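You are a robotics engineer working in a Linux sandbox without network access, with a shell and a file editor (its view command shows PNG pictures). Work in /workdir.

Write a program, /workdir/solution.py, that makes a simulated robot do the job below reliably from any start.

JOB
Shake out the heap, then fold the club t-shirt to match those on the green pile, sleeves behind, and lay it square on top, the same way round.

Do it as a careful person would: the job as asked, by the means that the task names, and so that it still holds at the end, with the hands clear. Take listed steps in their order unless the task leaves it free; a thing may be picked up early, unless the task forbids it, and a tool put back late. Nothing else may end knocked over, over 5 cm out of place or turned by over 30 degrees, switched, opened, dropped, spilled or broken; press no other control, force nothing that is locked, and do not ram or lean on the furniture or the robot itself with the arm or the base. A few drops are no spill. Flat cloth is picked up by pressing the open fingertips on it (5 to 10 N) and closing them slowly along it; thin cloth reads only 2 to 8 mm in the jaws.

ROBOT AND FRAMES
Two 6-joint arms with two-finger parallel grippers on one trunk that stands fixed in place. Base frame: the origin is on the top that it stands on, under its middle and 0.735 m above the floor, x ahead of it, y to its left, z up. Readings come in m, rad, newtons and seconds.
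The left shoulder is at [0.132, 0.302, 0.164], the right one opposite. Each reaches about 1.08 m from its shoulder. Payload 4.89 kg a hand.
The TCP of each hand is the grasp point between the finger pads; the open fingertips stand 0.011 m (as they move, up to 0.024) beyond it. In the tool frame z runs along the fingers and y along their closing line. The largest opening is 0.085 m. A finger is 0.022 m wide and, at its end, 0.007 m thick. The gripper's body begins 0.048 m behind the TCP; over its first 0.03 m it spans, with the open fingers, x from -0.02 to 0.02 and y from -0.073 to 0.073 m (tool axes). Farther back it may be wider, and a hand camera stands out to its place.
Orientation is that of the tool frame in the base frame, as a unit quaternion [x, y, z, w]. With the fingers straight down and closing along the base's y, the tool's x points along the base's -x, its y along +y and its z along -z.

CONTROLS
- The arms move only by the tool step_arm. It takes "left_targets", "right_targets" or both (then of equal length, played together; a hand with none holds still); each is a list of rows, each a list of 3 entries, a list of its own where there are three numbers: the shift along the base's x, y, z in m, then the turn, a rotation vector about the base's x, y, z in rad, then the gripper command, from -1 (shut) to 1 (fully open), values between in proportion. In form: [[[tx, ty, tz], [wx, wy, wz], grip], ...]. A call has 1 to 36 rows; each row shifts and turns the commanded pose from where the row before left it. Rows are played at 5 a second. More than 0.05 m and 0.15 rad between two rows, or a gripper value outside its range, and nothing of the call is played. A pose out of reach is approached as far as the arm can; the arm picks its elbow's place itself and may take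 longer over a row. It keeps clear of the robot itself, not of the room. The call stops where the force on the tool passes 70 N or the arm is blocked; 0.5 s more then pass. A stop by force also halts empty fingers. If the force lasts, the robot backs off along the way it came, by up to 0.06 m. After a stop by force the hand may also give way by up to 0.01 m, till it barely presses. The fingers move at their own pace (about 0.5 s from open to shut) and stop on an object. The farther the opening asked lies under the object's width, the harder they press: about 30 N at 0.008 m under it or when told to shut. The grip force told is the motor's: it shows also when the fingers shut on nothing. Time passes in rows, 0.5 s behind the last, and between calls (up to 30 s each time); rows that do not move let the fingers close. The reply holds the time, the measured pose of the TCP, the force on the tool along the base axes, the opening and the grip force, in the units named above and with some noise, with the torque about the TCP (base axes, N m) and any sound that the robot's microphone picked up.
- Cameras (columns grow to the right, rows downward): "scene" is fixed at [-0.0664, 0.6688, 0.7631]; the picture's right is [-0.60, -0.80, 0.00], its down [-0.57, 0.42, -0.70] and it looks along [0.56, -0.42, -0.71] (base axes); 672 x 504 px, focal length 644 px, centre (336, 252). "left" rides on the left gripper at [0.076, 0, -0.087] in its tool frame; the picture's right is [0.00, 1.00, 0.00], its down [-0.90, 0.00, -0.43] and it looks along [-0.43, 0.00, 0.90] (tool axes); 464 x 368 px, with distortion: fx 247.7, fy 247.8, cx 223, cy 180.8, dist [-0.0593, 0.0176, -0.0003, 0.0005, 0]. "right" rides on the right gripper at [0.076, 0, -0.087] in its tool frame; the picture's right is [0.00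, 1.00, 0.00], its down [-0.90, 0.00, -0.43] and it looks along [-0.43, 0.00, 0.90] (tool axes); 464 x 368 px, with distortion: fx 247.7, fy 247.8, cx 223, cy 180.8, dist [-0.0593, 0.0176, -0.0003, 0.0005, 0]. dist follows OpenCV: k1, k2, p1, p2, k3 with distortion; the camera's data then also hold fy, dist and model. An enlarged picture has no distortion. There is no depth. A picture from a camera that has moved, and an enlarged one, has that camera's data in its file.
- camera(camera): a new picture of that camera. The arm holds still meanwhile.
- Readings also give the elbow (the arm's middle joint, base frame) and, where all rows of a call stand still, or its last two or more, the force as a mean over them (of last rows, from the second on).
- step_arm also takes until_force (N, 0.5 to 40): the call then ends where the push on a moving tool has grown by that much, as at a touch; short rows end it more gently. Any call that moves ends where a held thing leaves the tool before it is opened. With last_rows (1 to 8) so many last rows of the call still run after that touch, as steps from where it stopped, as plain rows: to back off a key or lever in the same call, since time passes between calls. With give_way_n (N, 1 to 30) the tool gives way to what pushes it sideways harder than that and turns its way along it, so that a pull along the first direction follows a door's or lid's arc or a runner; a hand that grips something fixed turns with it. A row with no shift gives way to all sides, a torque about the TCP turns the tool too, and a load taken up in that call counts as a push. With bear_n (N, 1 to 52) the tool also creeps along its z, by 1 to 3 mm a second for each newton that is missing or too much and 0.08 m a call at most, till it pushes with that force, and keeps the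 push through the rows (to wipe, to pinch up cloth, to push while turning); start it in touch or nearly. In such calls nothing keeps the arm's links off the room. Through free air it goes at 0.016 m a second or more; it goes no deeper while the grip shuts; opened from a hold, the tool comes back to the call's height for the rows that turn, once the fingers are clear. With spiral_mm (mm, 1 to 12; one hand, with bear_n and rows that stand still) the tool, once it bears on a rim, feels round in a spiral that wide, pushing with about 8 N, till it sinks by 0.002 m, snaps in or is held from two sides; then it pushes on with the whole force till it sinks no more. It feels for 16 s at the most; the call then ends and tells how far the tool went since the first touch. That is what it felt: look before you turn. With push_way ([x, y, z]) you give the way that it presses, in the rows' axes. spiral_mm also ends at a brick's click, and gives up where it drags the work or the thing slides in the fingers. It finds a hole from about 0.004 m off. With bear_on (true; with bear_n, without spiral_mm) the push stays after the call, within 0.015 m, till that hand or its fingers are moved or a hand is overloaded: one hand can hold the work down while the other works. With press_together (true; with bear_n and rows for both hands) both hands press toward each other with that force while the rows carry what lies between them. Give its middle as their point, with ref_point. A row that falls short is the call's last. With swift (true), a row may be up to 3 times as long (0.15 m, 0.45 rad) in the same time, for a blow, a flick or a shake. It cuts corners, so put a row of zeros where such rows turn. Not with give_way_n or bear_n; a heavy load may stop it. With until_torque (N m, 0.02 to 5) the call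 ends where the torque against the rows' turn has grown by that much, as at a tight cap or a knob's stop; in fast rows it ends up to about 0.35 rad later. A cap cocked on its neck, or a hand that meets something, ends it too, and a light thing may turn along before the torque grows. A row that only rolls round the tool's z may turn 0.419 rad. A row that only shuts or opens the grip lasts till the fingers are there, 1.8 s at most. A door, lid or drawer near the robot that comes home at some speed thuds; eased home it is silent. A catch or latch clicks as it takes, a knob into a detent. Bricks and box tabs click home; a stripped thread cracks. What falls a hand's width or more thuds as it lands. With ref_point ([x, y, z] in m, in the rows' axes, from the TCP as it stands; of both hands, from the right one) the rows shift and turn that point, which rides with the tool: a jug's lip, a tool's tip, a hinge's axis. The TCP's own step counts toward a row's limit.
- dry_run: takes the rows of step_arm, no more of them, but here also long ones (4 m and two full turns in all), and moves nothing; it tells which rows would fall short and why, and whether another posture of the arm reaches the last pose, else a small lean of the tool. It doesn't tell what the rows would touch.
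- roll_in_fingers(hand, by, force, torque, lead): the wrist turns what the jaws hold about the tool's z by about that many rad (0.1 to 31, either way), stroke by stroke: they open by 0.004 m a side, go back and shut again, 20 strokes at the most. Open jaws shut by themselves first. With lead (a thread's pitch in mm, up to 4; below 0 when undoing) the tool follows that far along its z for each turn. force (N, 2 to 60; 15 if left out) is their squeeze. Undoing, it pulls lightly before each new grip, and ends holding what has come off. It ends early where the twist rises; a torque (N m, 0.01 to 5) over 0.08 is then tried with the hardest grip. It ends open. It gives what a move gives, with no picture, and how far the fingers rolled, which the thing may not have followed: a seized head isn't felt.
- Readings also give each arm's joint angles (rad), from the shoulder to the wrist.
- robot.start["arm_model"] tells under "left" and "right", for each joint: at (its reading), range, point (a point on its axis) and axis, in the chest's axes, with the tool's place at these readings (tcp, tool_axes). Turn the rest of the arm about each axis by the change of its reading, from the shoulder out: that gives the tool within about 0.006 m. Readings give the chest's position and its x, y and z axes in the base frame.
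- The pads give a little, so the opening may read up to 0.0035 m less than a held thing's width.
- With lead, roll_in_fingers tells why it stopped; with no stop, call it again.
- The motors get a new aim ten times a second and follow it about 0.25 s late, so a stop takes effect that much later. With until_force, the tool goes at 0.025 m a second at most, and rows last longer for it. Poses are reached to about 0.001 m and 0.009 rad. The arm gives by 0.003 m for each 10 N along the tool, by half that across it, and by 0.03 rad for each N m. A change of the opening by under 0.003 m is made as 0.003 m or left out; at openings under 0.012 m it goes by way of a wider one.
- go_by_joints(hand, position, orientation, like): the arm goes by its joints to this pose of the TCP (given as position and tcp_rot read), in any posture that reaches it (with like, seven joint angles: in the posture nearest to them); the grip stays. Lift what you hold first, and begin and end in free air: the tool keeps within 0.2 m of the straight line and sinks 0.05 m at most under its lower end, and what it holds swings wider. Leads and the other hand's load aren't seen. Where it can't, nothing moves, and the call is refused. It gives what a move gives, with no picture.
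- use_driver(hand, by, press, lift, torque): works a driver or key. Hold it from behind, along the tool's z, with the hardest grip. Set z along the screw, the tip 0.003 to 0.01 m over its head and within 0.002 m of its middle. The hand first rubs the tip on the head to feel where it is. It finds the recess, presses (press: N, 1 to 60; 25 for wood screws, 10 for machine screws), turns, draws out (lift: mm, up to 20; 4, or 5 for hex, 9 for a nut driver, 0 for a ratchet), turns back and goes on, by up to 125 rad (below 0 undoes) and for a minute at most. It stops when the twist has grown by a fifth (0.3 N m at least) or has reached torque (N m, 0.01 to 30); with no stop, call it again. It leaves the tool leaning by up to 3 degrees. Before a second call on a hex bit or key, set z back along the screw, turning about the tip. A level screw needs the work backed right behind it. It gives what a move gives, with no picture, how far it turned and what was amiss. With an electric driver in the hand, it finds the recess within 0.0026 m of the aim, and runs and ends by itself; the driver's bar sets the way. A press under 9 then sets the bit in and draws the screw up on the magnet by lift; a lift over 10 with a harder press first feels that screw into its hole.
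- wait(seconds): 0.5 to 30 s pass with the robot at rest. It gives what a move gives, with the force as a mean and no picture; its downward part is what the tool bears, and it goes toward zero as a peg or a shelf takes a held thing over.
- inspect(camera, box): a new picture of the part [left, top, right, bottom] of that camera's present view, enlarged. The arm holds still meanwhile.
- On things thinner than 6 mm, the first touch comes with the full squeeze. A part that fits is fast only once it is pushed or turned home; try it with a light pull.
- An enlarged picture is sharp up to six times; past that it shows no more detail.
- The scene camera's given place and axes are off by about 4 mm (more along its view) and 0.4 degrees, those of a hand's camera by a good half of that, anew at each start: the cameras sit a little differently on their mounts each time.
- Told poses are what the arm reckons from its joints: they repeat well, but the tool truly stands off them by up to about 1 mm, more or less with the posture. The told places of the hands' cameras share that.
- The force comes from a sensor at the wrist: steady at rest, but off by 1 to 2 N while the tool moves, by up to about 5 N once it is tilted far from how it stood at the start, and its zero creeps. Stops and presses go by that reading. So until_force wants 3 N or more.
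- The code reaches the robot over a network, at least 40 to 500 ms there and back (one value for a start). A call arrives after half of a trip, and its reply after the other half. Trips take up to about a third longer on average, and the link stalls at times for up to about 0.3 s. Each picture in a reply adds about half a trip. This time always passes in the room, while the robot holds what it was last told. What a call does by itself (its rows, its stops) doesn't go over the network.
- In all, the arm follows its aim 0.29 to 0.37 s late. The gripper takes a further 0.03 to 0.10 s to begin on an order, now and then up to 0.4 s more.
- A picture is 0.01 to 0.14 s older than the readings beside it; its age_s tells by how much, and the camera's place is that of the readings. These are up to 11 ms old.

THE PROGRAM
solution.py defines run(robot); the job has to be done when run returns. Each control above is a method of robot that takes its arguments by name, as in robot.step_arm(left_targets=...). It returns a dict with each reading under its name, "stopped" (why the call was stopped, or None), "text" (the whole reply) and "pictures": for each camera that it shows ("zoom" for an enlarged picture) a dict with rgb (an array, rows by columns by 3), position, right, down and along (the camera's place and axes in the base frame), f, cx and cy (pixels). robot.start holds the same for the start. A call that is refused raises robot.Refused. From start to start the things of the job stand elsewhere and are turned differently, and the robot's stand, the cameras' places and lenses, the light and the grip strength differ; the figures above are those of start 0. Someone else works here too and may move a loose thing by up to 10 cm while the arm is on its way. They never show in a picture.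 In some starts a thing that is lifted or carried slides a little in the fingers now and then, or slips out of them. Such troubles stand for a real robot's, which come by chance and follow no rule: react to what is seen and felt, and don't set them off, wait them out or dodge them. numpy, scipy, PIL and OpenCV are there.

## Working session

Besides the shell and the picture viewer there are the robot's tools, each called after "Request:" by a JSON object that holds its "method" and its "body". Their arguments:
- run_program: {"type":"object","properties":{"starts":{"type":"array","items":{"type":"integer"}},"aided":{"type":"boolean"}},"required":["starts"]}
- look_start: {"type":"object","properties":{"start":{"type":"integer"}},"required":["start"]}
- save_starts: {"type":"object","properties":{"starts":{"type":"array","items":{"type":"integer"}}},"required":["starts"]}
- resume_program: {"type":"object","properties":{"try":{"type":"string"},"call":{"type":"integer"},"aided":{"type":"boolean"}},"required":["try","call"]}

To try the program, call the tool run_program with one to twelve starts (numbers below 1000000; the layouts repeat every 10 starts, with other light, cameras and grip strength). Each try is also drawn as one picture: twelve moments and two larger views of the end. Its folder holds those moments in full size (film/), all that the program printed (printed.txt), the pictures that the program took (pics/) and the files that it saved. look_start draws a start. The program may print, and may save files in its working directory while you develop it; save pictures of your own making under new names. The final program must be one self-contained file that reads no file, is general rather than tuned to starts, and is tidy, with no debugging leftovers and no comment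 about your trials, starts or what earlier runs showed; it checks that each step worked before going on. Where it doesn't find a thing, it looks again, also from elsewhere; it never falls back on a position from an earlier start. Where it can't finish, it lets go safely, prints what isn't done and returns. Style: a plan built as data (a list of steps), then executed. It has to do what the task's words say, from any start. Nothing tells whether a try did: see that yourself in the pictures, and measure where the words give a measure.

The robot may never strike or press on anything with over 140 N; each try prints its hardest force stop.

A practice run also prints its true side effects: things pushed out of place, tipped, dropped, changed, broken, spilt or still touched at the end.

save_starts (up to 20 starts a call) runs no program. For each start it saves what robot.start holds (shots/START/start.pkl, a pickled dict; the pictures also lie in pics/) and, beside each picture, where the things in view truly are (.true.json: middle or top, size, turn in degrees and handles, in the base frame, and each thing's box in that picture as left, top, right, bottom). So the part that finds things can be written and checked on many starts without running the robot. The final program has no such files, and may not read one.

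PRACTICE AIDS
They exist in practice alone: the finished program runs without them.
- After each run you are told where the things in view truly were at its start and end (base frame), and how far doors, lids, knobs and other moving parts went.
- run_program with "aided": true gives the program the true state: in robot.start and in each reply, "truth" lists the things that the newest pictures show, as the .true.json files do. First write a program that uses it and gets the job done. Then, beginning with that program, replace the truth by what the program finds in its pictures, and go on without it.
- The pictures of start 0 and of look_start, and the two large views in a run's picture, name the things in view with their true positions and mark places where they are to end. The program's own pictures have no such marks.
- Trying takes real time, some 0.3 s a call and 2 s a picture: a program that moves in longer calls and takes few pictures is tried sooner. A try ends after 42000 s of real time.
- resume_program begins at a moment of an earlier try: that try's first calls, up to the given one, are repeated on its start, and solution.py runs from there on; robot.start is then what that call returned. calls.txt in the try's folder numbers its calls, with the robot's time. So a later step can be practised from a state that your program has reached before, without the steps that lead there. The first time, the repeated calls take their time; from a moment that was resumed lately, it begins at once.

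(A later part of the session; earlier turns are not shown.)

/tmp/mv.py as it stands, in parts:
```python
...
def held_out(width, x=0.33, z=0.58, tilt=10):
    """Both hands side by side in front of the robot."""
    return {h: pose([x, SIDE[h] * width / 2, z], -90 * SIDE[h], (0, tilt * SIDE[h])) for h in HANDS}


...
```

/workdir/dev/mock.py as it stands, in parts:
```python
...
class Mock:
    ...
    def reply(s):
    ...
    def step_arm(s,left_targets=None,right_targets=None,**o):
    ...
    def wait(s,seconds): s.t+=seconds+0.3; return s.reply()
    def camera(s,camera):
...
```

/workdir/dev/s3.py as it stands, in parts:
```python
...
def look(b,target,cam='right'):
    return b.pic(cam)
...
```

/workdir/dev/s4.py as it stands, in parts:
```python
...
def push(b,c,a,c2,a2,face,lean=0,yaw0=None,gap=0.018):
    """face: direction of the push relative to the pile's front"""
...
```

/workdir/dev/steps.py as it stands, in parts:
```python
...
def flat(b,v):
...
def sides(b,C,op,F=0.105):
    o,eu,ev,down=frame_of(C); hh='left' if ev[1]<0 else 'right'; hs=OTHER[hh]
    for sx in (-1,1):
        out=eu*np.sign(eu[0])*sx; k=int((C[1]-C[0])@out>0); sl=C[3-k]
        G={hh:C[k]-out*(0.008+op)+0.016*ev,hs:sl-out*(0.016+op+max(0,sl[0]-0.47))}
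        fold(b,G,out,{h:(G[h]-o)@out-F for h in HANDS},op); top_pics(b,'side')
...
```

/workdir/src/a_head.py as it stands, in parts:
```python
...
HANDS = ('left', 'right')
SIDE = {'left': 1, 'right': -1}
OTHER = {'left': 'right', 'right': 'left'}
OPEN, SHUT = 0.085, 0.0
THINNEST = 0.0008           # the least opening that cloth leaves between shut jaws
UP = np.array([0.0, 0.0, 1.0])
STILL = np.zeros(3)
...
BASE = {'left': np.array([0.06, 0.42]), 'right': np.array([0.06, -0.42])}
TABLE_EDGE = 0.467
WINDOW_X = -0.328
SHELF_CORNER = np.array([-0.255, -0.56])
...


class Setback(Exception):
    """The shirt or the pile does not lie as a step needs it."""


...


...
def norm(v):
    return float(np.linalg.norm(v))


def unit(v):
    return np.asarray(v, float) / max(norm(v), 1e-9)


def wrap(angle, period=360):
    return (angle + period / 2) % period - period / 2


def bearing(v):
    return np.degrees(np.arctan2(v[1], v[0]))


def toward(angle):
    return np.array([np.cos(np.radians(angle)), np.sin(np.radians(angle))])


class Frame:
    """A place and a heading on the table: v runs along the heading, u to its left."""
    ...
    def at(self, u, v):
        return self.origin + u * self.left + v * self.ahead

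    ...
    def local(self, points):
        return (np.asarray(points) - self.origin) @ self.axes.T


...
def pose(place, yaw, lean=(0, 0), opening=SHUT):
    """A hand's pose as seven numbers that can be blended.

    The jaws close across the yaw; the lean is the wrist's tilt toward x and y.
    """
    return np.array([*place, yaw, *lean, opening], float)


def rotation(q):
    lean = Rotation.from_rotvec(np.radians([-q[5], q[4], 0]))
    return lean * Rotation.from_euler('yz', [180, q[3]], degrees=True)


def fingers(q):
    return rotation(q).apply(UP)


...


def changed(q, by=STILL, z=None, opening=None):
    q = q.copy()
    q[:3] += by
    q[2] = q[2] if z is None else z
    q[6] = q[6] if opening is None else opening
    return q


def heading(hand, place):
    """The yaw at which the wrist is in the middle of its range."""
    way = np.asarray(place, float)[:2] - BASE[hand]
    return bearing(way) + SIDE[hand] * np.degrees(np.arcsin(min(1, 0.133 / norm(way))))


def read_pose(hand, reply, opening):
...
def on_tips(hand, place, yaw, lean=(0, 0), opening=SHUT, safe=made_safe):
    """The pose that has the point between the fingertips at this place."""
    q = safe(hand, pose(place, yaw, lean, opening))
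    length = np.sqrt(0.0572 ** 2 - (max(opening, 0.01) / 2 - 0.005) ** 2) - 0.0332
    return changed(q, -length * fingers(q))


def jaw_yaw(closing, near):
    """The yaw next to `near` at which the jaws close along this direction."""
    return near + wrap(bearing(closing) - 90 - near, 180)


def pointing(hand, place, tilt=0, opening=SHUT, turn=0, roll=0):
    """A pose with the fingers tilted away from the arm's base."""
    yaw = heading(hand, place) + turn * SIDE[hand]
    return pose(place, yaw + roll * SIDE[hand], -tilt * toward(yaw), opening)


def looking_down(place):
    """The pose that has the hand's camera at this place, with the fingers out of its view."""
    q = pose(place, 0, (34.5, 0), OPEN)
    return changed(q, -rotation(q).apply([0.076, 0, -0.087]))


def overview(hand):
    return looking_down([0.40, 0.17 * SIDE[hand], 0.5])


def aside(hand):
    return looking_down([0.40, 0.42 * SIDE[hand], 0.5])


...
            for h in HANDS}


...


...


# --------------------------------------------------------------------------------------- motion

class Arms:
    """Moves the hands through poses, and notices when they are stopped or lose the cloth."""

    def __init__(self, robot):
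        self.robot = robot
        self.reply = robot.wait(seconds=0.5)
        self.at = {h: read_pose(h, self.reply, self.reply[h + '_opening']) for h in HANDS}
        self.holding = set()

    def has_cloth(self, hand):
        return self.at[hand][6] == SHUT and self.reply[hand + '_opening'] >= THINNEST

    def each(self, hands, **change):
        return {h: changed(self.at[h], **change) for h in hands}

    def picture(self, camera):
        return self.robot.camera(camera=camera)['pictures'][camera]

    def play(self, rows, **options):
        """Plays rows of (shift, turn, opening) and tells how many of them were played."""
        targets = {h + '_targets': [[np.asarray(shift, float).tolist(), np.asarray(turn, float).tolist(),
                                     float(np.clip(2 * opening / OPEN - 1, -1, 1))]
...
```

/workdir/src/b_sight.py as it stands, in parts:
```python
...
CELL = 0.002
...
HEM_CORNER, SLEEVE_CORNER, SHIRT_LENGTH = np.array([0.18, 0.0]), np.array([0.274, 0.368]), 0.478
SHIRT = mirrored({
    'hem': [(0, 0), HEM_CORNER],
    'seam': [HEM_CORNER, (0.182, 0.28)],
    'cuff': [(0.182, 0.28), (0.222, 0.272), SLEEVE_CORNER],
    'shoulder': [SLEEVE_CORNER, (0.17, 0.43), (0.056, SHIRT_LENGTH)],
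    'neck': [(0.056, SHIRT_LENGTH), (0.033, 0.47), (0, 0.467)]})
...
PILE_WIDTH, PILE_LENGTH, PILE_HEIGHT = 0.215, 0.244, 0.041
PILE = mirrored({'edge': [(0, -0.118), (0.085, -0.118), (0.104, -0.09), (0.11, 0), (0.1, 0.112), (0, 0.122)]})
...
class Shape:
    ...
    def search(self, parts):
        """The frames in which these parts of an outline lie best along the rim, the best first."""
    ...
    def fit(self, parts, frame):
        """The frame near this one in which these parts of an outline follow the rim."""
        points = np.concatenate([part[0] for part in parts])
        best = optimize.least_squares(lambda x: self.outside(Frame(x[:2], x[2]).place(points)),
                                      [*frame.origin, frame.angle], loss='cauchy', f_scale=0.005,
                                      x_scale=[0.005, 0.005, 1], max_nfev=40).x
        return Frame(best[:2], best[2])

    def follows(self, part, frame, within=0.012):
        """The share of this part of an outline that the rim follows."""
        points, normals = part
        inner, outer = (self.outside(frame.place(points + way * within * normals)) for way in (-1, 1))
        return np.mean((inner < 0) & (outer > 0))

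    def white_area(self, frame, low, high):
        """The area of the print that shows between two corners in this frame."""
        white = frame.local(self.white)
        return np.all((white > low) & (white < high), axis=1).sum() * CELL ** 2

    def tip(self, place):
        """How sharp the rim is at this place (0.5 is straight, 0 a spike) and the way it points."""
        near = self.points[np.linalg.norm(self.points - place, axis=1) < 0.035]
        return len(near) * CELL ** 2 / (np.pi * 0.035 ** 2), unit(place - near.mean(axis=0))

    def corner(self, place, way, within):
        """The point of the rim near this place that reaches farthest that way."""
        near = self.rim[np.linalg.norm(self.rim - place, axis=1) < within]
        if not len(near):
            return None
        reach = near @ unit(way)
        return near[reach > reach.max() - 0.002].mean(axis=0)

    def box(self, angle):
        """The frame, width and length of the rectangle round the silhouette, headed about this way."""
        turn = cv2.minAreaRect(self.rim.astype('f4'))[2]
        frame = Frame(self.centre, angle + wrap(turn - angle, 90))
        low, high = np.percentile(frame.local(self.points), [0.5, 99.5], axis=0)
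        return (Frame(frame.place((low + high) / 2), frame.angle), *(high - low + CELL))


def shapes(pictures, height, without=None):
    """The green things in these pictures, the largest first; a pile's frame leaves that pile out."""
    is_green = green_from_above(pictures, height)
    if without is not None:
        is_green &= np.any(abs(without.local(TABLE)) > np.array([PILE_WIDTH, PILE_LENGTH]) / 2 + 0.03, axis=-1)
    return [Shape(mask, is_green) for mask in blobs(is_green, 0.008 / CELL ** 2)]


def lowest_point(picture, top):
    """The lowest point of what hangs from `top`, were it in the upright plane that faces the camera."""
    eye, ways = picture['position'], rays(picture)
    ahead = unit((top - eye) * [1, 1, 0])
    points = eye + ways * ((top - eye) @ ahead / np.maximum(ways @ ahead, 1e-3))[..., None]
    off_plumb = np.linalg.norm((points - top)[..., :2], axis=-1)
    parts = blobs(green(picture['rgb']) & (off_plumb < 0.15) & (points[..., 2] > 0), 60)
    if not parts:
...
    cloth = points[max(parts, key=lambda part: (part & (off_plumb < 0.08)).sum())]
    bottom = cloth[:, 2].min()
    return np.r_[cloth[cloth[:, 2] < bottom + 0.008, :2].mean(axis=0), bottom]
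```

```bash
cd /workdir && python3 - <<'EOF'
import re
p='src/a_head.py'; s=open(p).read()
s=s.replace('''class Setback(Exception):
    """The shirt or the pile does not lie as a step needs it."""


class Missed(Setback):
    """A step did not take hold, and can be tried again."""
''','''class Setback(Exception):
    """The shirt or the pile does not lie as a step needs it."""


class Mishap(Exception):
    """A move went wrong; the hands may still hold something."""
''')
s=s.replace('''def changed(q, by=STILL''','''def fingertips(q):
    """Where the shut fingers end."""
    return q[:3] + 0.024 * fingers(q)


def changed(q, by=STILL''')
a=s.index('def held_out(')
s=s[:a]+'''def abreast(width, middle=(0.33, 0), z=0.58, angle=0, tilt=0):
    """Both hands side by side, their wrists tilted apart."""
    frame = Frame(middle, angle)
    return {h: pose([*frame.at(SIDE[h] * width / 2, 0), z], angle - 90 * SIDE[h], tilt * SIDE[h] * frame.left)
            for h in HANDS}


def holding_high(hand, roll=-140):
    return pointing(hand, [HANG_X, 0.22 * SIDE[hand], 0.83], 52, roll=roll)


def watching(hand):
    """The pose that looks at the lower end of what the other hand holds high."""
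    q = pointing(hand, [HANG_X, -0.22 * SIDE[hand], 0.36], 70, OPEN, turn=-18)
    return changed(q, -0.2 * fingers(q))


# --------------------------------------------------------------------------------------- motion

class Arms:
    """Moves the hands through poses, and notices when they are stopped or lose the cloth."""

    def __init__(self, robot):
        self.robot = robot
        self.reply = robot.wait(seconds=0.5)
        self.at = {h: read_pose(h, self.reply, self.reply[h + '_opening']) for h in HANDS}
        self.holding = set()

    def has_cloth(self, hand):
        return self.at[hand][6] == SHUT and self.reply[hand + '_opening'] >= THINNEST

    def each(self, hands, **change):
        return {h: changed(self.at[h], **change) for h in hands}

    def picture(self, camera):
        return self.robot.camera(camera=camera)['pictures'][camera]

    def play(self, rows, **options):
        """Plays rows of (shift, turn, opening) and tells how many of them were played."""
        targets = {h + '_targets': [[np.asarray(shift, float).tolist(), np.asarray(turn, float).tolist(),
                                     float(np.clip(2 * opening / OPEN - 1, -1, 1))]
                                    for shift, turn, opening in rows[h]] for h in rows}
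        try:
            self.reply = self.robot.step_arm(**targets, **options)
        except self.robot.Refused as refusal:
            raise Mishap(f'a move was refused ({refusal})') from None
        stop = self.reply['stopped'] or ''
        row = re.search(r'row (\\d+)', stop)
        played = min(max(1, int(row.group(1))) if row else 36, *map(len, rows.values()))
        for h in rows:
            self.at[h] = read_pose(h, self.reply, rows[h][played - 1][2])
        self.holding = {h for h in self.holding if self.at[h][6] == SHUT}
        if 'blocked' in stop or 'limit' in stop:
            raise Mishap('an arm met something in its way')
        if not all(map(self.has_cloth, self.holding)):
            raise Mishap('the cloth slipped from the fingers')
        return played

    def route(self, hands, stations, step, safe):
        """The poses from here through the stations, one for each row."""
        now, path = {h: self.at[h] for h in hands}, []
        last = dict(now)
        for station in stations:
            goal = {h: station.get(h, now[h]) for h in hands}
            size = max(norm((goal[h] - now[h])[:6] * [1, 1, 1, 0.006, 0.006, 0.006]) for h in hands)
            shares = np.linspace(0, 1, int(size / 0.015) + 2)
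            fine, cost = {}, np.full(len(shares) - 1, 1e-6)
            for h in hands:
                fine[h] = np.array([safe(h, now[h] + t * (goal[h] - now[h])) for t in shares])
                fine[h] += np.outer(1 - shares, last[h] - fine[h][0])
                turns = Rotation.concatenate([rotation(q) for q in fine[h]])
                cost = np.max([cost, np.linalg.norm(np.diff(fine[h][:, :3], axis=0), axis=1) / step,
                               (turns[1:] * turns[:-1].inv()).magnitude() / 0.14], axis=0)
            cost = np.r_[0, np.cumsum(cost)]
            for mark in np.linspace(0, cost[-1], int(np.ceil(cost[-1])) + 1)[1:]:
                last = {h: np.array([np.interp(mark, cost, column) for column in fine[h].T]) for h in hands}
                path.append(last)
            now = goal
        return path

    def move(self, *stations, step=0.046, safe=made_safe, **options):
        """Each station gives a pose for one hand or both; the hands pass them together."""
        hands = [h for h in HANDS if any(h in station for station in stations)]
        path = self.route(hands, stations, step, safe)
        goal = path[-1]
        while path:
            poses = [dict(self.at)] + path[:36]
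            rows = {h: [(b[h][:3] - a[h][:3], (rotation(b[h]) * rotation(a[h]).inv()).as_rotvec(), b[h][6])
                        for a, b in zip(poses, poses[1:])] for h in hands}
            path = path[self.play(rows, **options):]
            if self.reply['stopped'] and 'until_force' in options:
                raise Mishap('a hand came down on something')
            path = self.route(hands, path[:1], step + 0.003, lambda hand, q: q) + path[1:]
        if any(norm(self.at[h][:3] - goal[h][:3]) > 0.03 for h in hands):
            raise Mishap('a hand did not reach its place')

    def travel(self, goals):
        """Moves through free air; a hand that has to pass its arm's base goes round in front of it."""
        goals = {h: q for h, q in goals.items() if norm((q - self.at[h]) * [1, 1, 1, 0.002, 0.002, 0.002, 1]) > 0.01}
        passing = [h for h in goals if min(SIDE[h] * self.at[h][1], SIDE[h] * goals[h][1]) < 0.45
                   < max(SIDE[h] * self.at[h][1], SIDE[h] * goals[h][1])]
        stations = [{h: changed(poses[h], [0.36 - poses[h][0], 0, 0], z=max(0.25, poses[h][2]))
                     for h in passing if poses[h][0] < 0.36} for poses in (self.at, goals)]
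        if goals:
            self.move(*filter(None, stations), goals)


Grip = namedtuple('Grip', 'place yaw span pull lean', defaults=(np.zeros(2), np.zeros(2)))

# Ways to leave the cloth, as (distance, rise, opening) from where the jaws were shut
LIFT_OFF = [(0, 0, 0.03)] * 2 + [(0.012, 0.015, 0.03), (0.025, 0.05, 0.03), (0.025, 0.12, 0.03)]
DRAW_OUT = [(0, 0, 0.04)] * 3 + [(0.027, 0.014, 0.04), (0.045, 0.037, 0.04), (0.054, 0.13, 0.04)]
SMOOTH_OUT = [(0.01, 0, 0.02), (0.02, -0.004, 0.04), (0.02, -0.004, 0.04), (0.035, -0.004, 0.04),
              (0.05, -0.002, 0.04), (0.055, 0.02, 0.04), (0.05, 0.11, 0.04)]
SLIDE_OUT = [(distance, 0.011, 0.03) for distance in (0, 0, 0, 0.015, 0.03, 0.05)] + [(0.05, 0.12, 0.03)]


def edge_grip(place, outward, span, near, lean=(0, 0)):
    """One finger stays at this place on the cloth; the other comes in from beyond the edge."""
    return Grip(place, jaw_yaw(outward, near), span, -outward * span / 2, np.array(lean, float))


def pinch(arms, grips, height=0.008):
    """Presses the open fingertips on the cloth and closes them along it."""
    low = {h: on_tips(h, [*(g.place - g.pull), height], g.yaw, g.lean, g.span) for h, g in grips.items()}
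    arms.move({h: changed(q, z=max(0.14, height + 0.1)) for h, q in low.items()},
              {h: changed(q, 0.03 * UP) for h, q in low.items()}, low)
    arms.play({h: [(STILL, STILL, g.span)] * 3
               + [(np.r_[g.pull, 0] / 5, STILL, g.span * left / 5) for left in (4, 3, 2, 1, 0)]
               for h, g in grips.items()}, bear_n=7)
    if not all(map(arms.has_cloth, grips)):
        raise Mishap('the fingers closed on nothing')
    arms.holding |= set(grips)


def fold_over(arms, ends, lean=None, height=0.018):
    """Carries the pinched edge over to these places in a flat arch."""
    stations = [{} for _ in range(12)]
    for h, end in ends.items():
        q, start = arms.at[h], fingertips(arms.at[h])[:2]
        tilt = 0 if lean is None else lean - q[4:6]
        for station, share in zip(stations, np.linspace(0, 1, 13)[1:]):
            place = start + (end - start) * (1 - np.cos(np.pi * share)) / 2
            z = 0.006 + (height - 0.006) * share + max(0.3 * norm(end - start), 0.025) * np.sin(np.pi * share)
            station[h] = on_tips(h, [*place, z], q[3], q[4:6] + share * tilt)
    arms.move(*stations, step=0.035)


def let_go(arms, path, away):
    """Opens the jaws and leaves the cloth by this path, each hand in its own direction."""
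    arms.holding.clear()
    arms.move(*[{h: changed(arms.at[h], np.r_[distance * way, rise], opening=opening) for h, way in away.items()}
                for distance, rise, opening in path])


def stand_back(arms):
    """Puts down whatever hangs from a hand, on a free part of the table, and takes the hands up."""
    carrying = [h for h in HANDS if arms.has_cloth(h) and (arms.at[h][2] > 0.08 or arms.at[h][0] > TABLE_EDGE)]
    keeper = max(carrying, key=lambda h: arms.at[h][2], default=None)
    arms.holding.clear()
    loose = {h: q if h == keeper else changed(q, opening=max(0.04, q[6])) for h, q in arms.at.items()}
    gap = (arms.at['left'] - arms.at['right'])[:3] * [1, 1, 0]
    apart = max(0, 0.3 - norm(gap)) / 2 * unit(gap)
    arms.move(loose, loose, {h: changed(q, z=max(0.15, q[2])) for h, q in loose.items()},
              {h: changed(q, SIDE[h] * apart, z=max(0.28, q[2])) for h, q in loose.items()}, safe=off_window)
    if keeper:
        side_by_side = abreast(0.44, (0.36, 0))
        arms.travel({h: changed(q, opening=loose[h][6]) for h, q in side_by_side.items()})
        over = pointing(keeper, [*FREE_SPOT, 0.62])
        down, open_down = changed(over, z=0.1), changed(over, z=0.1, opening=OPEN)
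        arms.move({OTHER[keeper]: aside(OTHER[keeper])},
                  *[{keeper: q} for q in (over, down, open_down, open_down, changed(open_down, z=0.3))])
    arms.travel({h: overview(h) for h in HANDS})
'''
s=s.replace('''SHELF_CORNER = np.array([-0.255, -0.56])
''','''SHELF_CORNER = np.array([-0.255, -0.56])
HANG_X = 0.40               # how far ahead the shirt hangs from one hand
FREE_SPOT = np.array([0.325, -0.15])
''')
open(p,'w').write(s)
p='src/b_sight.py'; s=open(p).read()
s=s.replace("raise Setback('the shirt is not to be seen hanging')","raise Mishap('the shirt is not to be seen hanging')")
open(p,'w').write(s)
EOF
cat > src/c_steps.py <<'EOF'


# -------------------------------------------------------------------------------------- finding

class Job:
    """The arms, and what has been found out so far."""

    def __init__(self, robot):
        self.arms = Arms(robot)
        self.home = self.pile = None    # the frames of the pile's own place and of where it is
        self.pushed = self.stacked = False
        self.collar = 0                 # the way the shirt's collar points
        self.used = []                  # places at which the shirt is not to be taken up next


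Flank = namedtuple('Flank', 'frame side hem sleeve')
PILE_SEARCH = [(0.05, 0.66), (0.3, 0.62), (0.3, 0.3), (0.3, 0.0)]


def see_shirt(job, height=0.003):
    """The shirt's silhouette, from over the table's middle and, if need be, from its sides."""
    pictures = []
    for view in (overview, aside):
        job.arms.travel({h: view(h) for h in HANDS})
        pictures += [job.arms.picture(h) for h in HANDS]
        found = shapes(pictures, height, without=job.pile)
        if found and abs(found[0].centre[1]) < 0.3:
            break
    if not found:
        raise Setback('the shirt is not to be seen')
    return found[0]


def see_around(job, spot):
    """The green things round this spot, the nearest first."""
    job.arms.travel({'left': looking_down([spot[0] + 0.12, spot[1] + 0.03, 0.42]), 'right': aside('right')})
    found = shapes([job.arms.picture('left')], 0.045 if job.stacked else 0.025)
    return sorted(found, key=lambda shape: norm(shape.centre - spot))


def find_pile(job):
    """The pile's silhouette. Until the pile has been pushed, its own place is where it is seen."""
    for spot in ([job.pile.origin] if job.pile else []) + PILE_SEARCH:
        for shape in see_around(job, spot):
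            if len(shape.white) * CELL ** 2 < 0.005:
                continue
            frame = shape.fit(PILE.values(), shape.box(bearing(shape.white.mean(axis=0) - shape.centre))[0])
            if np.mean([shape.follows(part, frame) for part in PILE.values()]) > (0.5 if job.pushed else 0.8):
                job.pile, job.home = frame, job.home if job.pushed else frame
                return shape
    raise Setback('the pile is not to be seen')


def hand_for(place):
    return 'left' if place[1] > 0 else 'right'


def within_reach(place):
    clear_of_mast = place[0] > 0.12 or abs(place[1]) > 0.14
    return clear_of_mast and -0.13 < place[0] < TABLE_EDGE + 0.01 and norm(place - BASE[hand_for(place)]) > 0.21


def find_tip(job):
    """A corner of cloth that stands out from the heap, and the way it points."""
    heap = see_shirt(job, 0.01)
    places = [p for p in heap.rim[::2] if within_reach(p) and norm(p - BASE[hand_for(p)]) > 0.24]
    if not places:
        raise Setback('no edge of the shirt is within reach')
    place = min(places, key=lambda p: heap.tip(p)[0] - 2 * norm(p - heap.centre)
                + sum(norm(p - used) < 0.07 for used in job.used))
    return place, unit(heap.tip(place)[1] + unit(place - heap.centre))


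def flank(shirt, frame, side):
    """One side's hem corner and sleeve end, as found on the rim."""
    return Flank(frame, side, shirt.corner(frame.place(HEM_CORNER * [side, 1]), [side, -1] @ frame.axes, 0.14),
                 shirt.corner(frame.place(SLEEVE_CORNER * [side, 1]), [side, 0.2] @ frame.axes, 0.05))


def open_sleeves(shirt):
    """The sides on which the sleeve and the collar lie flat, the farthest from the robot first."""
    found = []
    for side in (1, -1):
        parts = [SHIRT['cuff', side], SHIRT['shoulder', side], SHIRT['neck', 1], SHIRT['neck', -1]]
        shares, frame = max((([shirt.follows(part, frame) for part in parts], frame)
                             for frame in shirt.search(parts)), key=lambda item: sum(item[0]))
        if min(shares[0], shares[1], np.mean(shares[2:])) >= 0.75:
            found.append(flank(shirt, frame, side))
    return sorted((f for f in found if f.hem is not None), key=lambda f: -f.sleeve[0])


def triangle_side(shirt):
    """The side of a shirt that lies doubled on its diagonal: the longer of the triangle's legs."""
    first = shirt.rim[np.linalg.norm(shirt.rim - shirt.centre, axis=1).argmax()]
    second = shirt.rim[np.linalg.norm(shirt.rim - first, axis=1).argmax()]
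    apex = shirt.rim[abs(Frame(first, bearing(second - first)).local(shirt.rim)[:, 0]).argmax()]
    short, long = sorted((first, second), key=lambda end: norm(end - apex))
    is_triangle = shirt.area < 0.1 and norm(first - second) > 0.52 and norm(short - apex) > 0.26
    return [(apex, long)] if is_triangle else []


def find_side(job):
    """Where to take a hem corner and the end of the sleeve on the same side, and the hem's hand."""
    shirt = see_shirt(job)
    for corners in [(f.hem, f.sleeve) for f in open_sleeves(shirt)] + triangle_side(shirt):
        hem, sleeve = (corner - 0.022 * shirt.tip(corner)[1] for corner in corners)
        leftward = unit(hem - sleeve) @ toward(90 + 35 * np.sign(hem[1] + sleeve[1]))
        if (shirt.tip(corners[0])[0] < 0.36 and 0.25 < norm(hem - sleeve) < 0.41 and abs(leftward) > 0.25
                and within_reach(hem) and within_reach(sleeve)):
            return hem, sleeve, 'left' if leftward > 0 else 'right'
    raise Setback('no side of the shirt lies open')


def hem_hand_of(frame):
    """The hand at the hem's end of a shirt that lies across the table."""
    return 'left' if frame.ahead[1] < 0 else 'right'


def far_half(job):
    """The shirt's silhouette and its side that lies far from the robot, if that half is flat."""
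    shirt = see_shirt(job)
    for frame, side, _, _ in open_sleeves(shirt):
        parts = [part for (name, sign), part in SHIRT.items() if sign == side or name == 'neck']
        frame = shirt.fit(parts, frame)
        across = side == SIDE[hem_hand_of(frame)] and abs(frame.ahead[1]) > 0.85
        if across and min(shirt.follows(part, frame, 0.022) for part in parts) >= 0.7:
            return shirt, flank(shirt, frame, side)
    raise Setback('the shirt does not lie flat')


def print_shows(shirt, frame):
    return shirt.white_area(frame, (-0.09, 0.2), (0.09, 0.4)) > 0.004


def find_face_up(job):
    shirt, far = far_half(job)
    if shirt.area < 0.15 or not print_shows(shirt, far.frame):
        raise Setback('the shirt does not lie open and face up')
    return far


def find_one_side_in(job):
    shirt, far = far_half(job)
    u, v = far.frame.local(shirt.points).T
    edges = [np.max(-far.side * u[abs(v - level) < 0.03], initial=0) for level in np.arange(0.04, 0.44, 0.06)]
    if print_shows(shirt, far.frame) or min(edges) < 0.08 or max(edges) > 0.13:
        raise Setback('the first side is not folded straight')
    return far


def find_rectangle(job, length, height):
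    """The frame and length of the shirt, if it is a full rectangle, as wide as the pile and about so long."""
    shirt = see_shirt(job, height)
    frame, wide, long = shirt.box(job.collar)
    if abs(wide - PILE_WIDTH) > 0.025 or abs(long - length) > 0.025 or shirt.area < 0.88 * wide * long:
        raise Setback('the shirt is not folded square')
    job.collar = frame.angle
    return frame, long


def find_strip(job):
    return find_rectangle(job, SHIRT_LENGTH - 0.012, 0.008)


def find_folded(job):
    return find_rectangle(job, PILE_LENGTH - 0.004, 0.012)


def find_set_aside(job):
    frame, length = find_folded(job)
    if norm(frame.origin - FREE_SPOT) > 0.04 or abs(frame.angle) > 20:
        raise Setback('the folded shirt does not lie ready')
    return frame, length


def find_stacked(job):
    pile = find_pile(job)
    _, width, length = pile.box(job.pile.angle)
    across, along = job.pile.local(pile.white).mean(axis=0)
    if width > PILE_WIDTH + 0.03 or length > PILE_LENGTH + 0.03 or abs(across) > 0.025 or abs(along - 0.055) > 0.03:
        raise Setback('the shirt does not lie square on the pile')
    return pile


def find_pile_home(job):
    pile = find_pile(job)
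    if norm(job.pile.origin - job.home.origin) > 0.02 or abs(wrap(job.pile.angle - job.home.angle)) > 8:
        raise Setback('the pile is not in its place')
    return pile


def find_shirt_on_pile(job):
    """The places at which a shirt that has come to lie on the pile may be pinched."""
    if not job.pushed:
        return []
    points = np.concatenate([shape.points for shape in see_around(job, job.pile.origin)[:1]] + [[job.pile.origin]])
    beyond = points[np.any(abs(job.pile.local(points)) > np.array([PILE_WIDTH, PILE_LENGTH]) / 2 + 0.02, axis=1)]
    if len(beyond) * CELL ** 2 < 0.004:
        return [job.pile.origin]
    return [beyond[np.linalg.norm(beyond - beyond.mean(axis=0), axis=1).argmin()], job.pile.origin]


# ---------------------------------------------------------------------------------- shaking out

POCKET = np.array([-0.075, 0.21])       # between the mast and the left arm's base
HEM_SPOT = np.array([0.118, 0.165])     # where the left hand lays a hem corner; the right one, opposite


def take_lowest(arms, hand):
    """Grips the lowest point of what the other hand holds high. Tells how far apart the grips are."""
    top = arms.at[OTHER[hand]][:3]
    for _ in range(3):
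        far = arms.picture(hand)
        first = lowest_point(far, top)
        q = pointing(hand, first, 70, OPEN)
        arms.move({hand: changed(q, -0.12 * fingers(q) - 0.02 * UP)})
        near = arms.picture(hand)
        second = lowest_point(near, top)
        sights = np.array([second - near['position'], far['position'] - first])
        depth = np.linalg.lstsq(sights.T, far['position'] - near['position'], rcond=None)[0][0]
        q[:3] = near['position'] + np.clip(depth, 0.7, 1.35) * sights[0] + 0.016 * UP
        shut = changed(q, opening=SHUT)
        arms.move({hand: changed(q, -0.06 * fingers(q))}, {hand: q}, {hand: shut}, {hand: shut}, step=0.035)
        if arms.has_cloth(hand) and arms.reply[hand + '_opening'] < 0.012:
            arms.holding.add(hand)
            return norm(q[:3] - top)
        arms.move({hand: q}, {hand: q}, {hand: changed(q, -0.1 * fingers(q))}, {hand: watching(hand)})
        arms.robot.wait(seconds=2)
    raise Mishap('the lowest corner was not caught')


def hand_over(arms, hand):
    """The other hand lets go, and this one holds the shirt high."""
    other = OTHER[hand]
    taking = pointing(hand, [0.38, 0.06 * SIDE[hand], 0.58], 25, roll=-50)
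    leaving = pointing(other, [0.38, 0.2 * SIDE[other], 0.44], 15)
    loose = changed(leaving, opening=OPEN)
    arms.holding.discard(other)
    arms.move({other: leaving, hand: taking}, {other: loose}, {other: loose},
              {other: changed(loose, [0, 0.03 * SIDE[other], -0.03]), hand: (taking + holding_high(hand)) / 2},
              {other: watching(other), hand: holding_high(hand)})


def draw_taut(arms, most):
    """Parts the hands until the cloth pulls, and tells how wide it is then."""
    rows = int(np.clip((most - arms.at['left'][1] + arms.at['right'][1]) / 0.01, 1, 36))
    arms.play({h: [([0, 0.005 * SIDE[h], 0], STILL, SHUT)] * rows for h in HANDS}, until_force=3)
    return arms.at['left'][1] - arms.at['right'][1]


def shake_and_lay(arms, width, *stations):
    """Shakes the shirt, lets it hang down beyond the table's edge and draws it up over the edge."""
    swing = np.array([0.08, 0, -0.05])
    arms.move(abreast(width + 0.012, tilt=10))
    arms.play({h: [(shift, STILL, SHUT) for shift in (swing, STILL, -swing, STILL) * 2] for h in HANDS}, swift=True)
    arms.move(*[abreast(width, (x, 0), z) for x, z in ((0.54, 0.48), (0.54, 0.10), (0.45, 0.06))], *stations)


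def shake_out(job, tip):
    """Passes the shirt from hand to hand until it hangs by opposite corners, and lays it down so."""
    arms, (place, way), holder = job.arms, tip, hand_for(tip[0])
    job.used.append(place)
    place = place - 0.018 * way
    arms.travel({OTHER[holder]: aside(OTHER[holder])})
    pinch(arms, {holder: Grip(place, jaw_yaw([-way[1], way[0]], heading(holder, place)), 0.06)}, 0.011)
    arms.move(arms.each([holder], by=0.15 * UP), {holder: pointing(holder, [0.37, 0.55 * place[1], 0.5])},
              {holder: holding_high(holder, roll=0), OTHER[holder]: watching(OTHER[holder])})
    for enough in (0.58, 0.535, 0.535, 0):
        taker = OTHER[holder]
        width = take_lowest(arms, taker)
        if width > 0.49 or not enough:
            spread = abreast(width - 0.02, tilt=10)
            arms.move({h: changed((spread[h] + arms.at[h]) / 2, [0, 0.03 * SIDE[h], 0]) for h in HANDS}, spread)
            width = draw_taut(arms, 0.605)
        if width > enough:
            break
        hand_over(arms, taker)
        holder = taker
    width -= 0.02
    line = Frame(POCKET - width / 2 * toward(132), 42)
    shake_and_lay(arms, width, abreast(width, (0.33, -0.02), 0.04, 10), abreast(width, (0.21, -0.04), 0.04, 28),
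                  abreast(width, line.origin, 0.04, line.angle))
    job.used = [arms.at[h][:2] for h in HANDS]
    let_go(arms, LIFT_OFF, {h: SIDE[h] * line.left for h in HANDS})


def lay_flat(job, side):
    """Hangs the shirt by one side and lays it across the table, with that side next to the robot."""
    arms, (hem, sleeve, hem_hand) = job.arms, side
    places = {hem_hand: hem, OTHER[hem_hand]: sleeve}
    angle, width = wrap(bearing(places['left'] - places['right']) - 90), norm(hem - sleeve)
    pinch(arms, {h: Grip(p, np.clip(angle - 90 * SIDE[h], heading(h, p) - 168, heading(h, p) + 168), 0.045)
                 for h, p in places.items()})
    arms.move(arms.each(HANDS, by=0.1 * UP), abreast(width, (hem + sleeve) / 4 + [0.18, 0], 0.33, angle / 2),
              abreast(min(width, 0.34), tilt=10))
    width = 0.915 * draw_taut(arms, 0.425)
    if width < 0.34:
        raise Mishap('the hands did not have a side of the shirt')
    sign = SIDE[hem_hand]
    line = Frame(HEM_SPOT * [1, sign] + width / 2 * toward(-115 * sign), -25 * sign)
    shake_and_lay(arms, width, abreast(width, line.origin, 0.035, line.angle))
    job.used = []
    let_go(arms, LIFT_OFF, {h: unit(0.5 * SIDE[h] * line.left - line.ahead) for h in HANDS})


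# -------------------------------------------------------------------------------------- folding

def pinch_far_side(arms, far, sleeve_depth):
    """Pinches the side's edge at the hem and at the end of the sleeve."""
    outward, ahead, hem_hand = far.side * far.frame.left, far.frame.ahead, hem_hand_of(far.frame)
    holds = {hem_hand: (far.hem + 0.004 * ahead, 0.030), OTHER[hem_hand]: (far.sleeve + 0.014 * ahead, sleeve_depth)}
    pinch(arms, {h: edge_grip(edge - depth * outward, outward, depth + 0.005, -90 * SIDE[h])
                 for h, (edge, depth) in holds.items()})


def fold_first_side(job, far):
    """Lays the shirt face down by its far side, and folds that side in without letting go."""
    arms, sign, hem_hand = job.arms, far.side, hem_hand_of(far.frame)
    pinch_far_side(arms, far, 0.045)
    arms.move(arms.each(HANDS, by=[-0.02, 0, 0.1]), abreast(0.367, (0.38, 0), 0.35))
    turned = Frame((0, 0), -100 * sign)
    frame = Frame(HEM_SPOT * [1, sign] - turned.at(-0.1315 * sign, 0.014), turned.angle)
    inward = sign * frame.left
    moves = {hem_hand: (0.014, -0.1315, -0.059, 0), OTHER[hem_hand]: (0.378, -0.23, 0.004, -8)}
    shake_and_lay(arms, 0.377, {h: on_tips(h, [*frame.at(sign * start, v), 0.008], -9 * sign - 90 * SIDE[h], lean * inward)
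                                for h, (v, start, _, lean) in moves.items()})
    fold_over(arms, {h: frame.at(sign * end, v) for h, (v, _, end, _) in moves.items()}, lean=30 * inward)
    let_go(arms, DRAW_OUT, dict.fromkeys(HANDS, inward))


def fold_second_side(job, far):
    arms, frame, hem_hand = job.arms, far.frame, hem_hand_of(far.frame)
    job.collar = frame.angle
    pinch_far_side(arms, far, 0.039)
    fold_over(arms, {hem_hand: frame.at(0.074 * far.side, 0.014), OTHER[hem_hand]: frame.at(0.002 * far.side, 0.378)})
    let_go(arms, SMOOTH_OUT, dict.fromkeys(HANDS, -far.side * frame.left))


def fold_in_half(job, strip):
    """Draws the strip straight by its hem, and folds the hem up to the collar."""
    arms, (frame, length), hem_hand = job.arms, strip, hem_hand_of(strip[0])
    outward, depth, drawn = SIDE[hem_hand] * frame.left, 0.032, 0.09
    holds = {hem_hand: (0.07, 22), OTHER[hem_hand]: (-0.07, -5)}
    grips = {h: edge_grip(frame.at(0, depth - length / 2) + u * outward, -frame.ahead, depth + 0.008, -180 * SIDE[h],
                          lean * outward) for h, (u, lean) in holds.items()}
    pinch(arms, grips, 0.011)
    arms.move(arms.each(HANDS, by=0.003 * UP), arms.each(HANDS, by=[*(-drawn * frame.ahead), 0.003]), step=0.035)
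    fold_over(arms, {h: g.place + (length + 0.012 - 2 * depth - drawn) * frame.ahead for h, g in grips.items()},
              height=0.022)
    let_go(arms, SMOOTH_OUT, dict.fromkeys(HANDS, frame.ahead))
    arms.move({hem_hand: overview(hem_hand)})


def set_aside(job, folded):
    """Slides the folded shirt under two fingertips to the right, its collar away from the robot."""
    arms, frame = job.arms, folded[0]
    shift, turn = FREE_SPOT - frame.origin, -1.05 * frame.angle
    q = on_tips('right', [*frame.origin, 0.013], jaw_yaw(frame.left, heading('right', frame.origin) - turn / 2),
                opening=0.08)
    arms.move({'left': aside('left'), 'right': changed(q, z=0.15)}, {'right': q})
    rows = min(30, int(max(norm(shift) / 0.015, abs(turn) / 6)) + 1)
    job.collar = 0
    arms.play({'right': [(STILL, STILL, 0.08)] * 3 + [(np.r_[shift, 0] / rows, np.radians(turn) / rows * UP, 0.08)] * rows},
              bear_n=5)
    arms.move(arms.each(['right'], by=0.1 * UP))


# ------------------------------------------------------------------------------------- stacking

# A push: its direction and the hand's yaw in the pile's frame, the fingers' lean by the hand's x,
# how near to the goal is near enough, and how far before it to stop and look.
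Push = namedtuple('Push', 'way yaw leans near pause')
OUTWARD = Push(0, 0, ((-0.13, 0, 0.12, 0.2), (8, 20, 22, 0)), 0.04, 0)
RIGHTWARD = Push(-90, -90, ((0,), (0,)), 0.04, 0)
LEFTWARD = Push(90, -90, ((0,), (10,)), 0.06, 0)
HOMEWARD = Push(180, 0, ((0,), (20,)), 0.005, 0.07)
PILE_CORNER, PILE_IN_FRONT = Frame((0.335, 0.70), 3), Frame((0.345, 0.15), -3)


def on_arc(start, goal, share):
    """The frame that lies this share of the way along the arc between two frames."""
    chord, turn = goal.origin - start.origin, wrap(goal.angle - start.angle)
    bulge = share * (1 - share) * np.radians(turn) / 2 * np.array([chord[1], -chord[0]])
    return Frame(start.origin + share * chord + bulge, start.angle + share * turn)


def pushing(push, frame, gap=0.0, rise=0.0):
    """The left hand's pose with both open fingertips on the table, against a side of the pile."""
    way = toward(frame.angle + push.way)
    place = frame.origin - ((PILE_WIDTH if push.way % 180 else PILE_LENGTH) / 2 + gap) * way
    place = place + (0.012 * frame.left if push is OUTWARD else 0)
    lean = np.interp(place[0], *push.leans)
    ahead, up = 0.011 * toward(lean)
    return {'left': on_tips('left', [*(place - ahead * way), 0.0015 + up + rise], frame.angle + push.yaw,
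                            -lean * way, OPEN, off_window)}


def slide_pile(job, push, goal):
    """Pushes the pile until it is at the goal, allowing for how it lagged and turned before."""
    arms, way, lag, twist = job.arms, toward(goal.angle + push.way), 0, 0
    for _ in range(4):
        distance = (goal.origin - job.pile.origin) @ way
        if distance < push.near:
            return
        start, end = (Frame(f.origin + lag * way, f.angle + twist) for f in (job.pile, goal))
        shares = np.linspace(0, 1 - push.pause / distance if distance > 2 * push.pause else 1, int(distance / 0.04) + 2)
        path, gap = [on_arc(start, end, share) for share in shares], 0.018 + lag
        arms.move(pushing(push, start, gap, 0.14), pushing(push, start, gap, 0.07), safe=off_window)
        arms.move(pushing(push, start, gap, 0.008), safe=off_window, until_force=8)
        job.pushed, job.pile = True, path[-1]
        arms.move(pushing(push, start, gap), *[pushing(push, frame) for frame in path], step=0.02, safe=off_window)
        arms.move(*[pushing(push, path[-1], *off) for off in ((0.012, 0), (0.02, 0.02), (0.02, 0.12))], safe=off_window)
        find_pile(job)
        lag = np.clip((path[-1].origin - job.pile.origin) @ way, -0.005, 0.015)
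        twist = np.clip(wrap(path[-1].angle - job.pile.angle), -8, 8)
        if norm(job.pile.origin - path[-1].origin) > 0.06:
            break
    raise Mishap('the pile did not follow the hand')


def fetch_pile(job, _):
    find_pile(job)
    slide_pile(job, OUTWARD, PILE_CORNER)
    slide_pile(job, RIGHTWARD, PILE_IN_FRONT)


def lay_on_pile(job, folded):
    """Lifts the shirt by its fold with both hands, and lays it down on the pile collar first."""
    arms, (frame, length) = job.arms, folded
    depth, half, splay = 0.04, 0.072, 9
    fold, hanging = Frame(frame.at(0, depth - length / 2), frame.angle), length - depth + 0.005

    def both(over, v, z, lean=0):
        return {h: on_tips(h, [*over.at(SIDE[h] * half, v), z], over.angle - 90 * SIDE[h],
                           lean * over.ahead + splay * SIDE[h] * over.left) for h in HANDS}

    pinch(arms, {h: edge_grip(fold.at(SIDE[h] * half, 0), -fold.ahead, depth + 0.012, fold.angle - 90 * SIDE[h],
                              splay * SIDE[h] * fold.left) for h in HANDS}, 0.013)
    clear = hanging + PILE_HEIGHT + 0.04
    lift = [(0, 0.03), (0.025, 0.10), (0.07, 0.17), (0.11, hanging + 0.02), (0.10, clear)]
    arms.move(*[both(fold, v, z) for v, z in lift], step=0.03)
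    arms.move(both(job.pile, -0.10, clear), step=0.03)
    lay = [(-0.105, hanging + 0.01, 0), (-0.085, hanging - 0.015, 8), (-0.035, hanging - 0.05, 22),
           (0.02, hanging - 0.10, 40), (0.08, 0.045, 58), (0.107, 0.012, 68)]
    arms.move(*[both(job.pile, v, PILE_HEIGHT + z, lean) for v, z, lean in lay], step=0.025)
    job.stacked = True
    let_go(arms, SLIDE_OUT, dict.fromkeys(HANDS, job.pile.ahead))
    arms.move({h: overview(h) for h in HANDS})


def make_room(job, _):
    """Slides the pile out of the middle of the table, to where a push can take it home."""
    x = job.pile.origin[0]
    y = job.home.origin[1] + (x - job.home.origin[0]) * np.tan(np.radians(job.home.angle / 2))
    if x > 0.25:
        slide_pile(job, LEFTWARD, Frame((PILE_IN_FRONT.origin[0], y + 0.005), 3))


def return_pile(job, pile):
    if job.pile.origin[0] < job.home.origin[0] + 0.03:
        slide_pile(job, OUTWARD, PILE_CORNER)
    make_room(job, pile)
    slide_pile(job, HOMEWARD, job.home)


def take_off(job, places):
    """Lifts the shirt off the pile, if it is there, and puts it down on the free spot."""
    arms, job.stacked = job.arms, False
    for place in places:
        try:
            pinch(arms, {'left': Grip(place, heading('left', place), 0.06)}, 0.078)
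        except Mishap:
            stand_back(arms)
            arms.travel({'right': aside('right')})
        else:
            arms.move(arms.each(['left'], z=0.3), {'left': pointing('left', [0.36, place[1], 0.55])})
            stand_back(arms)
            return


def clear_hands(job, _):
    job.arms.travel({h: aside(h) for h in HANDS})


# ------------------------------------------------------------------------------------- the plan

# Each step first finds what it needs, which checks the step before it. If things do not lie so,
# the work goes back to the step named last; after a mishap the same step begins anew.
Step = namedtuple('Step', 'aim find do back_to')
START_OVER = [
    Step('take the shirt off the pile', find_shirt_on_pile, take_off, None)]
PLAN = [
    Step('have the pile out of the way', find_pile, make_room, None),
    Step('shake out the heap', find_tip, shake_out, 'have the pile out of the way'),
    Step('lay the shirt flat', find_side, lay_flat, 'shake out the heap'),
    Step('turn it over and fold one side in', find_face_up, fold_first_side, 'lay the shirt flat'),
    Step('fold the other side in', find_one_side_in, fold_second_side, 'lay the shirt flat'),
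    Step('fold it in half', find_strip, fold_in_half, 'lay the shirt flat'),
    Step('set it aside', find_folded, set_aside, 'take the shirt off the pile'),
    Step('slide the pile out', find_set_aside, fetch_pile, 'set it aside'),
    Step('lay the shirt on the pile', find_set_aside, lay_on_pile, 'set it aside'),
    Step('slide the pile back', find_stacked, return_pile, 'take the shirt off the pile'),
    Step('take the hands clear', find_pile_home, clear_hands, 'slide the pile back')]
GIVE_UP = [
    Step('put the pile back', find_pile, return_pile, None),
    Step('take the hands clear', find_pile, clear_hands, None)]
TRIES, TIME_ALLOWED = 5, 1800


def carry_out(job, steps):
    """Does the steps in turn, going back where one has not worked. Returns those left undone."""
    every = START_OVER + PLAN
    tries, upset, deadline = {}, False, job.arms.reply['time_s'] + TIME_ALLOWED
    while steps and job.arms.reply['time_s'] < deadline:
        step = steps[0]
        tries.update({later.aim: 0 for later in steps[1:]}, **{step.aim: tries.get(step.aim, 0) + 1})
        try:
            if upset:
                upset = False
                stand_back(job.arms)
            if tries[step.aim] > TRIES:
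                raise Setback('it has been tried often enough')
            step.do(job, step.find(job))
            steps = steps[1:]
        except Mishap as mishap:
            print(f'Failed to {step.aim}: {mishap}.')
            upset = True
            if tries[step.aim] > 2 * TRIES:
                break
        except Setback as setback:
            print(f'Cannot {step.aim} yet: {setback}.')
            if step.back_to is None:
                break
            steps = every[[earlier.aim for earlier in every].index(step.back_to):]
    return steps


def run(robot):
    job = Job(robot)
    undone = carry_out(job, PLAN)
    if not undone:
        print('The shirt lies folded on the pile.')
        return
    print('Not done:', '; '.join(step.aim for step in undone))
    try:
        stand_back(job.arms)
    except Mishap:
        job.arms.play({h: [(STILL, STILL, OPEN)] * 3 for h in HANDS})
    if job.pushed and norm(job.pile.origin - job.home.origin) > 0.03 and carry_out(job, GIVE_UP):
        print('The pile is not back in its place.')
EOF
cat src/a_head.py src/b_sight.py src/c_steps.py > src/main.py && python3 -m pyflakes src/main.py 2>&1 | head; python3 -c "import sys; sys.path.insert(0,'src'); import main" ; wc -l src/main.py
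```

```text
python3.13: No module named pyflakes
1112 src/main.py
```

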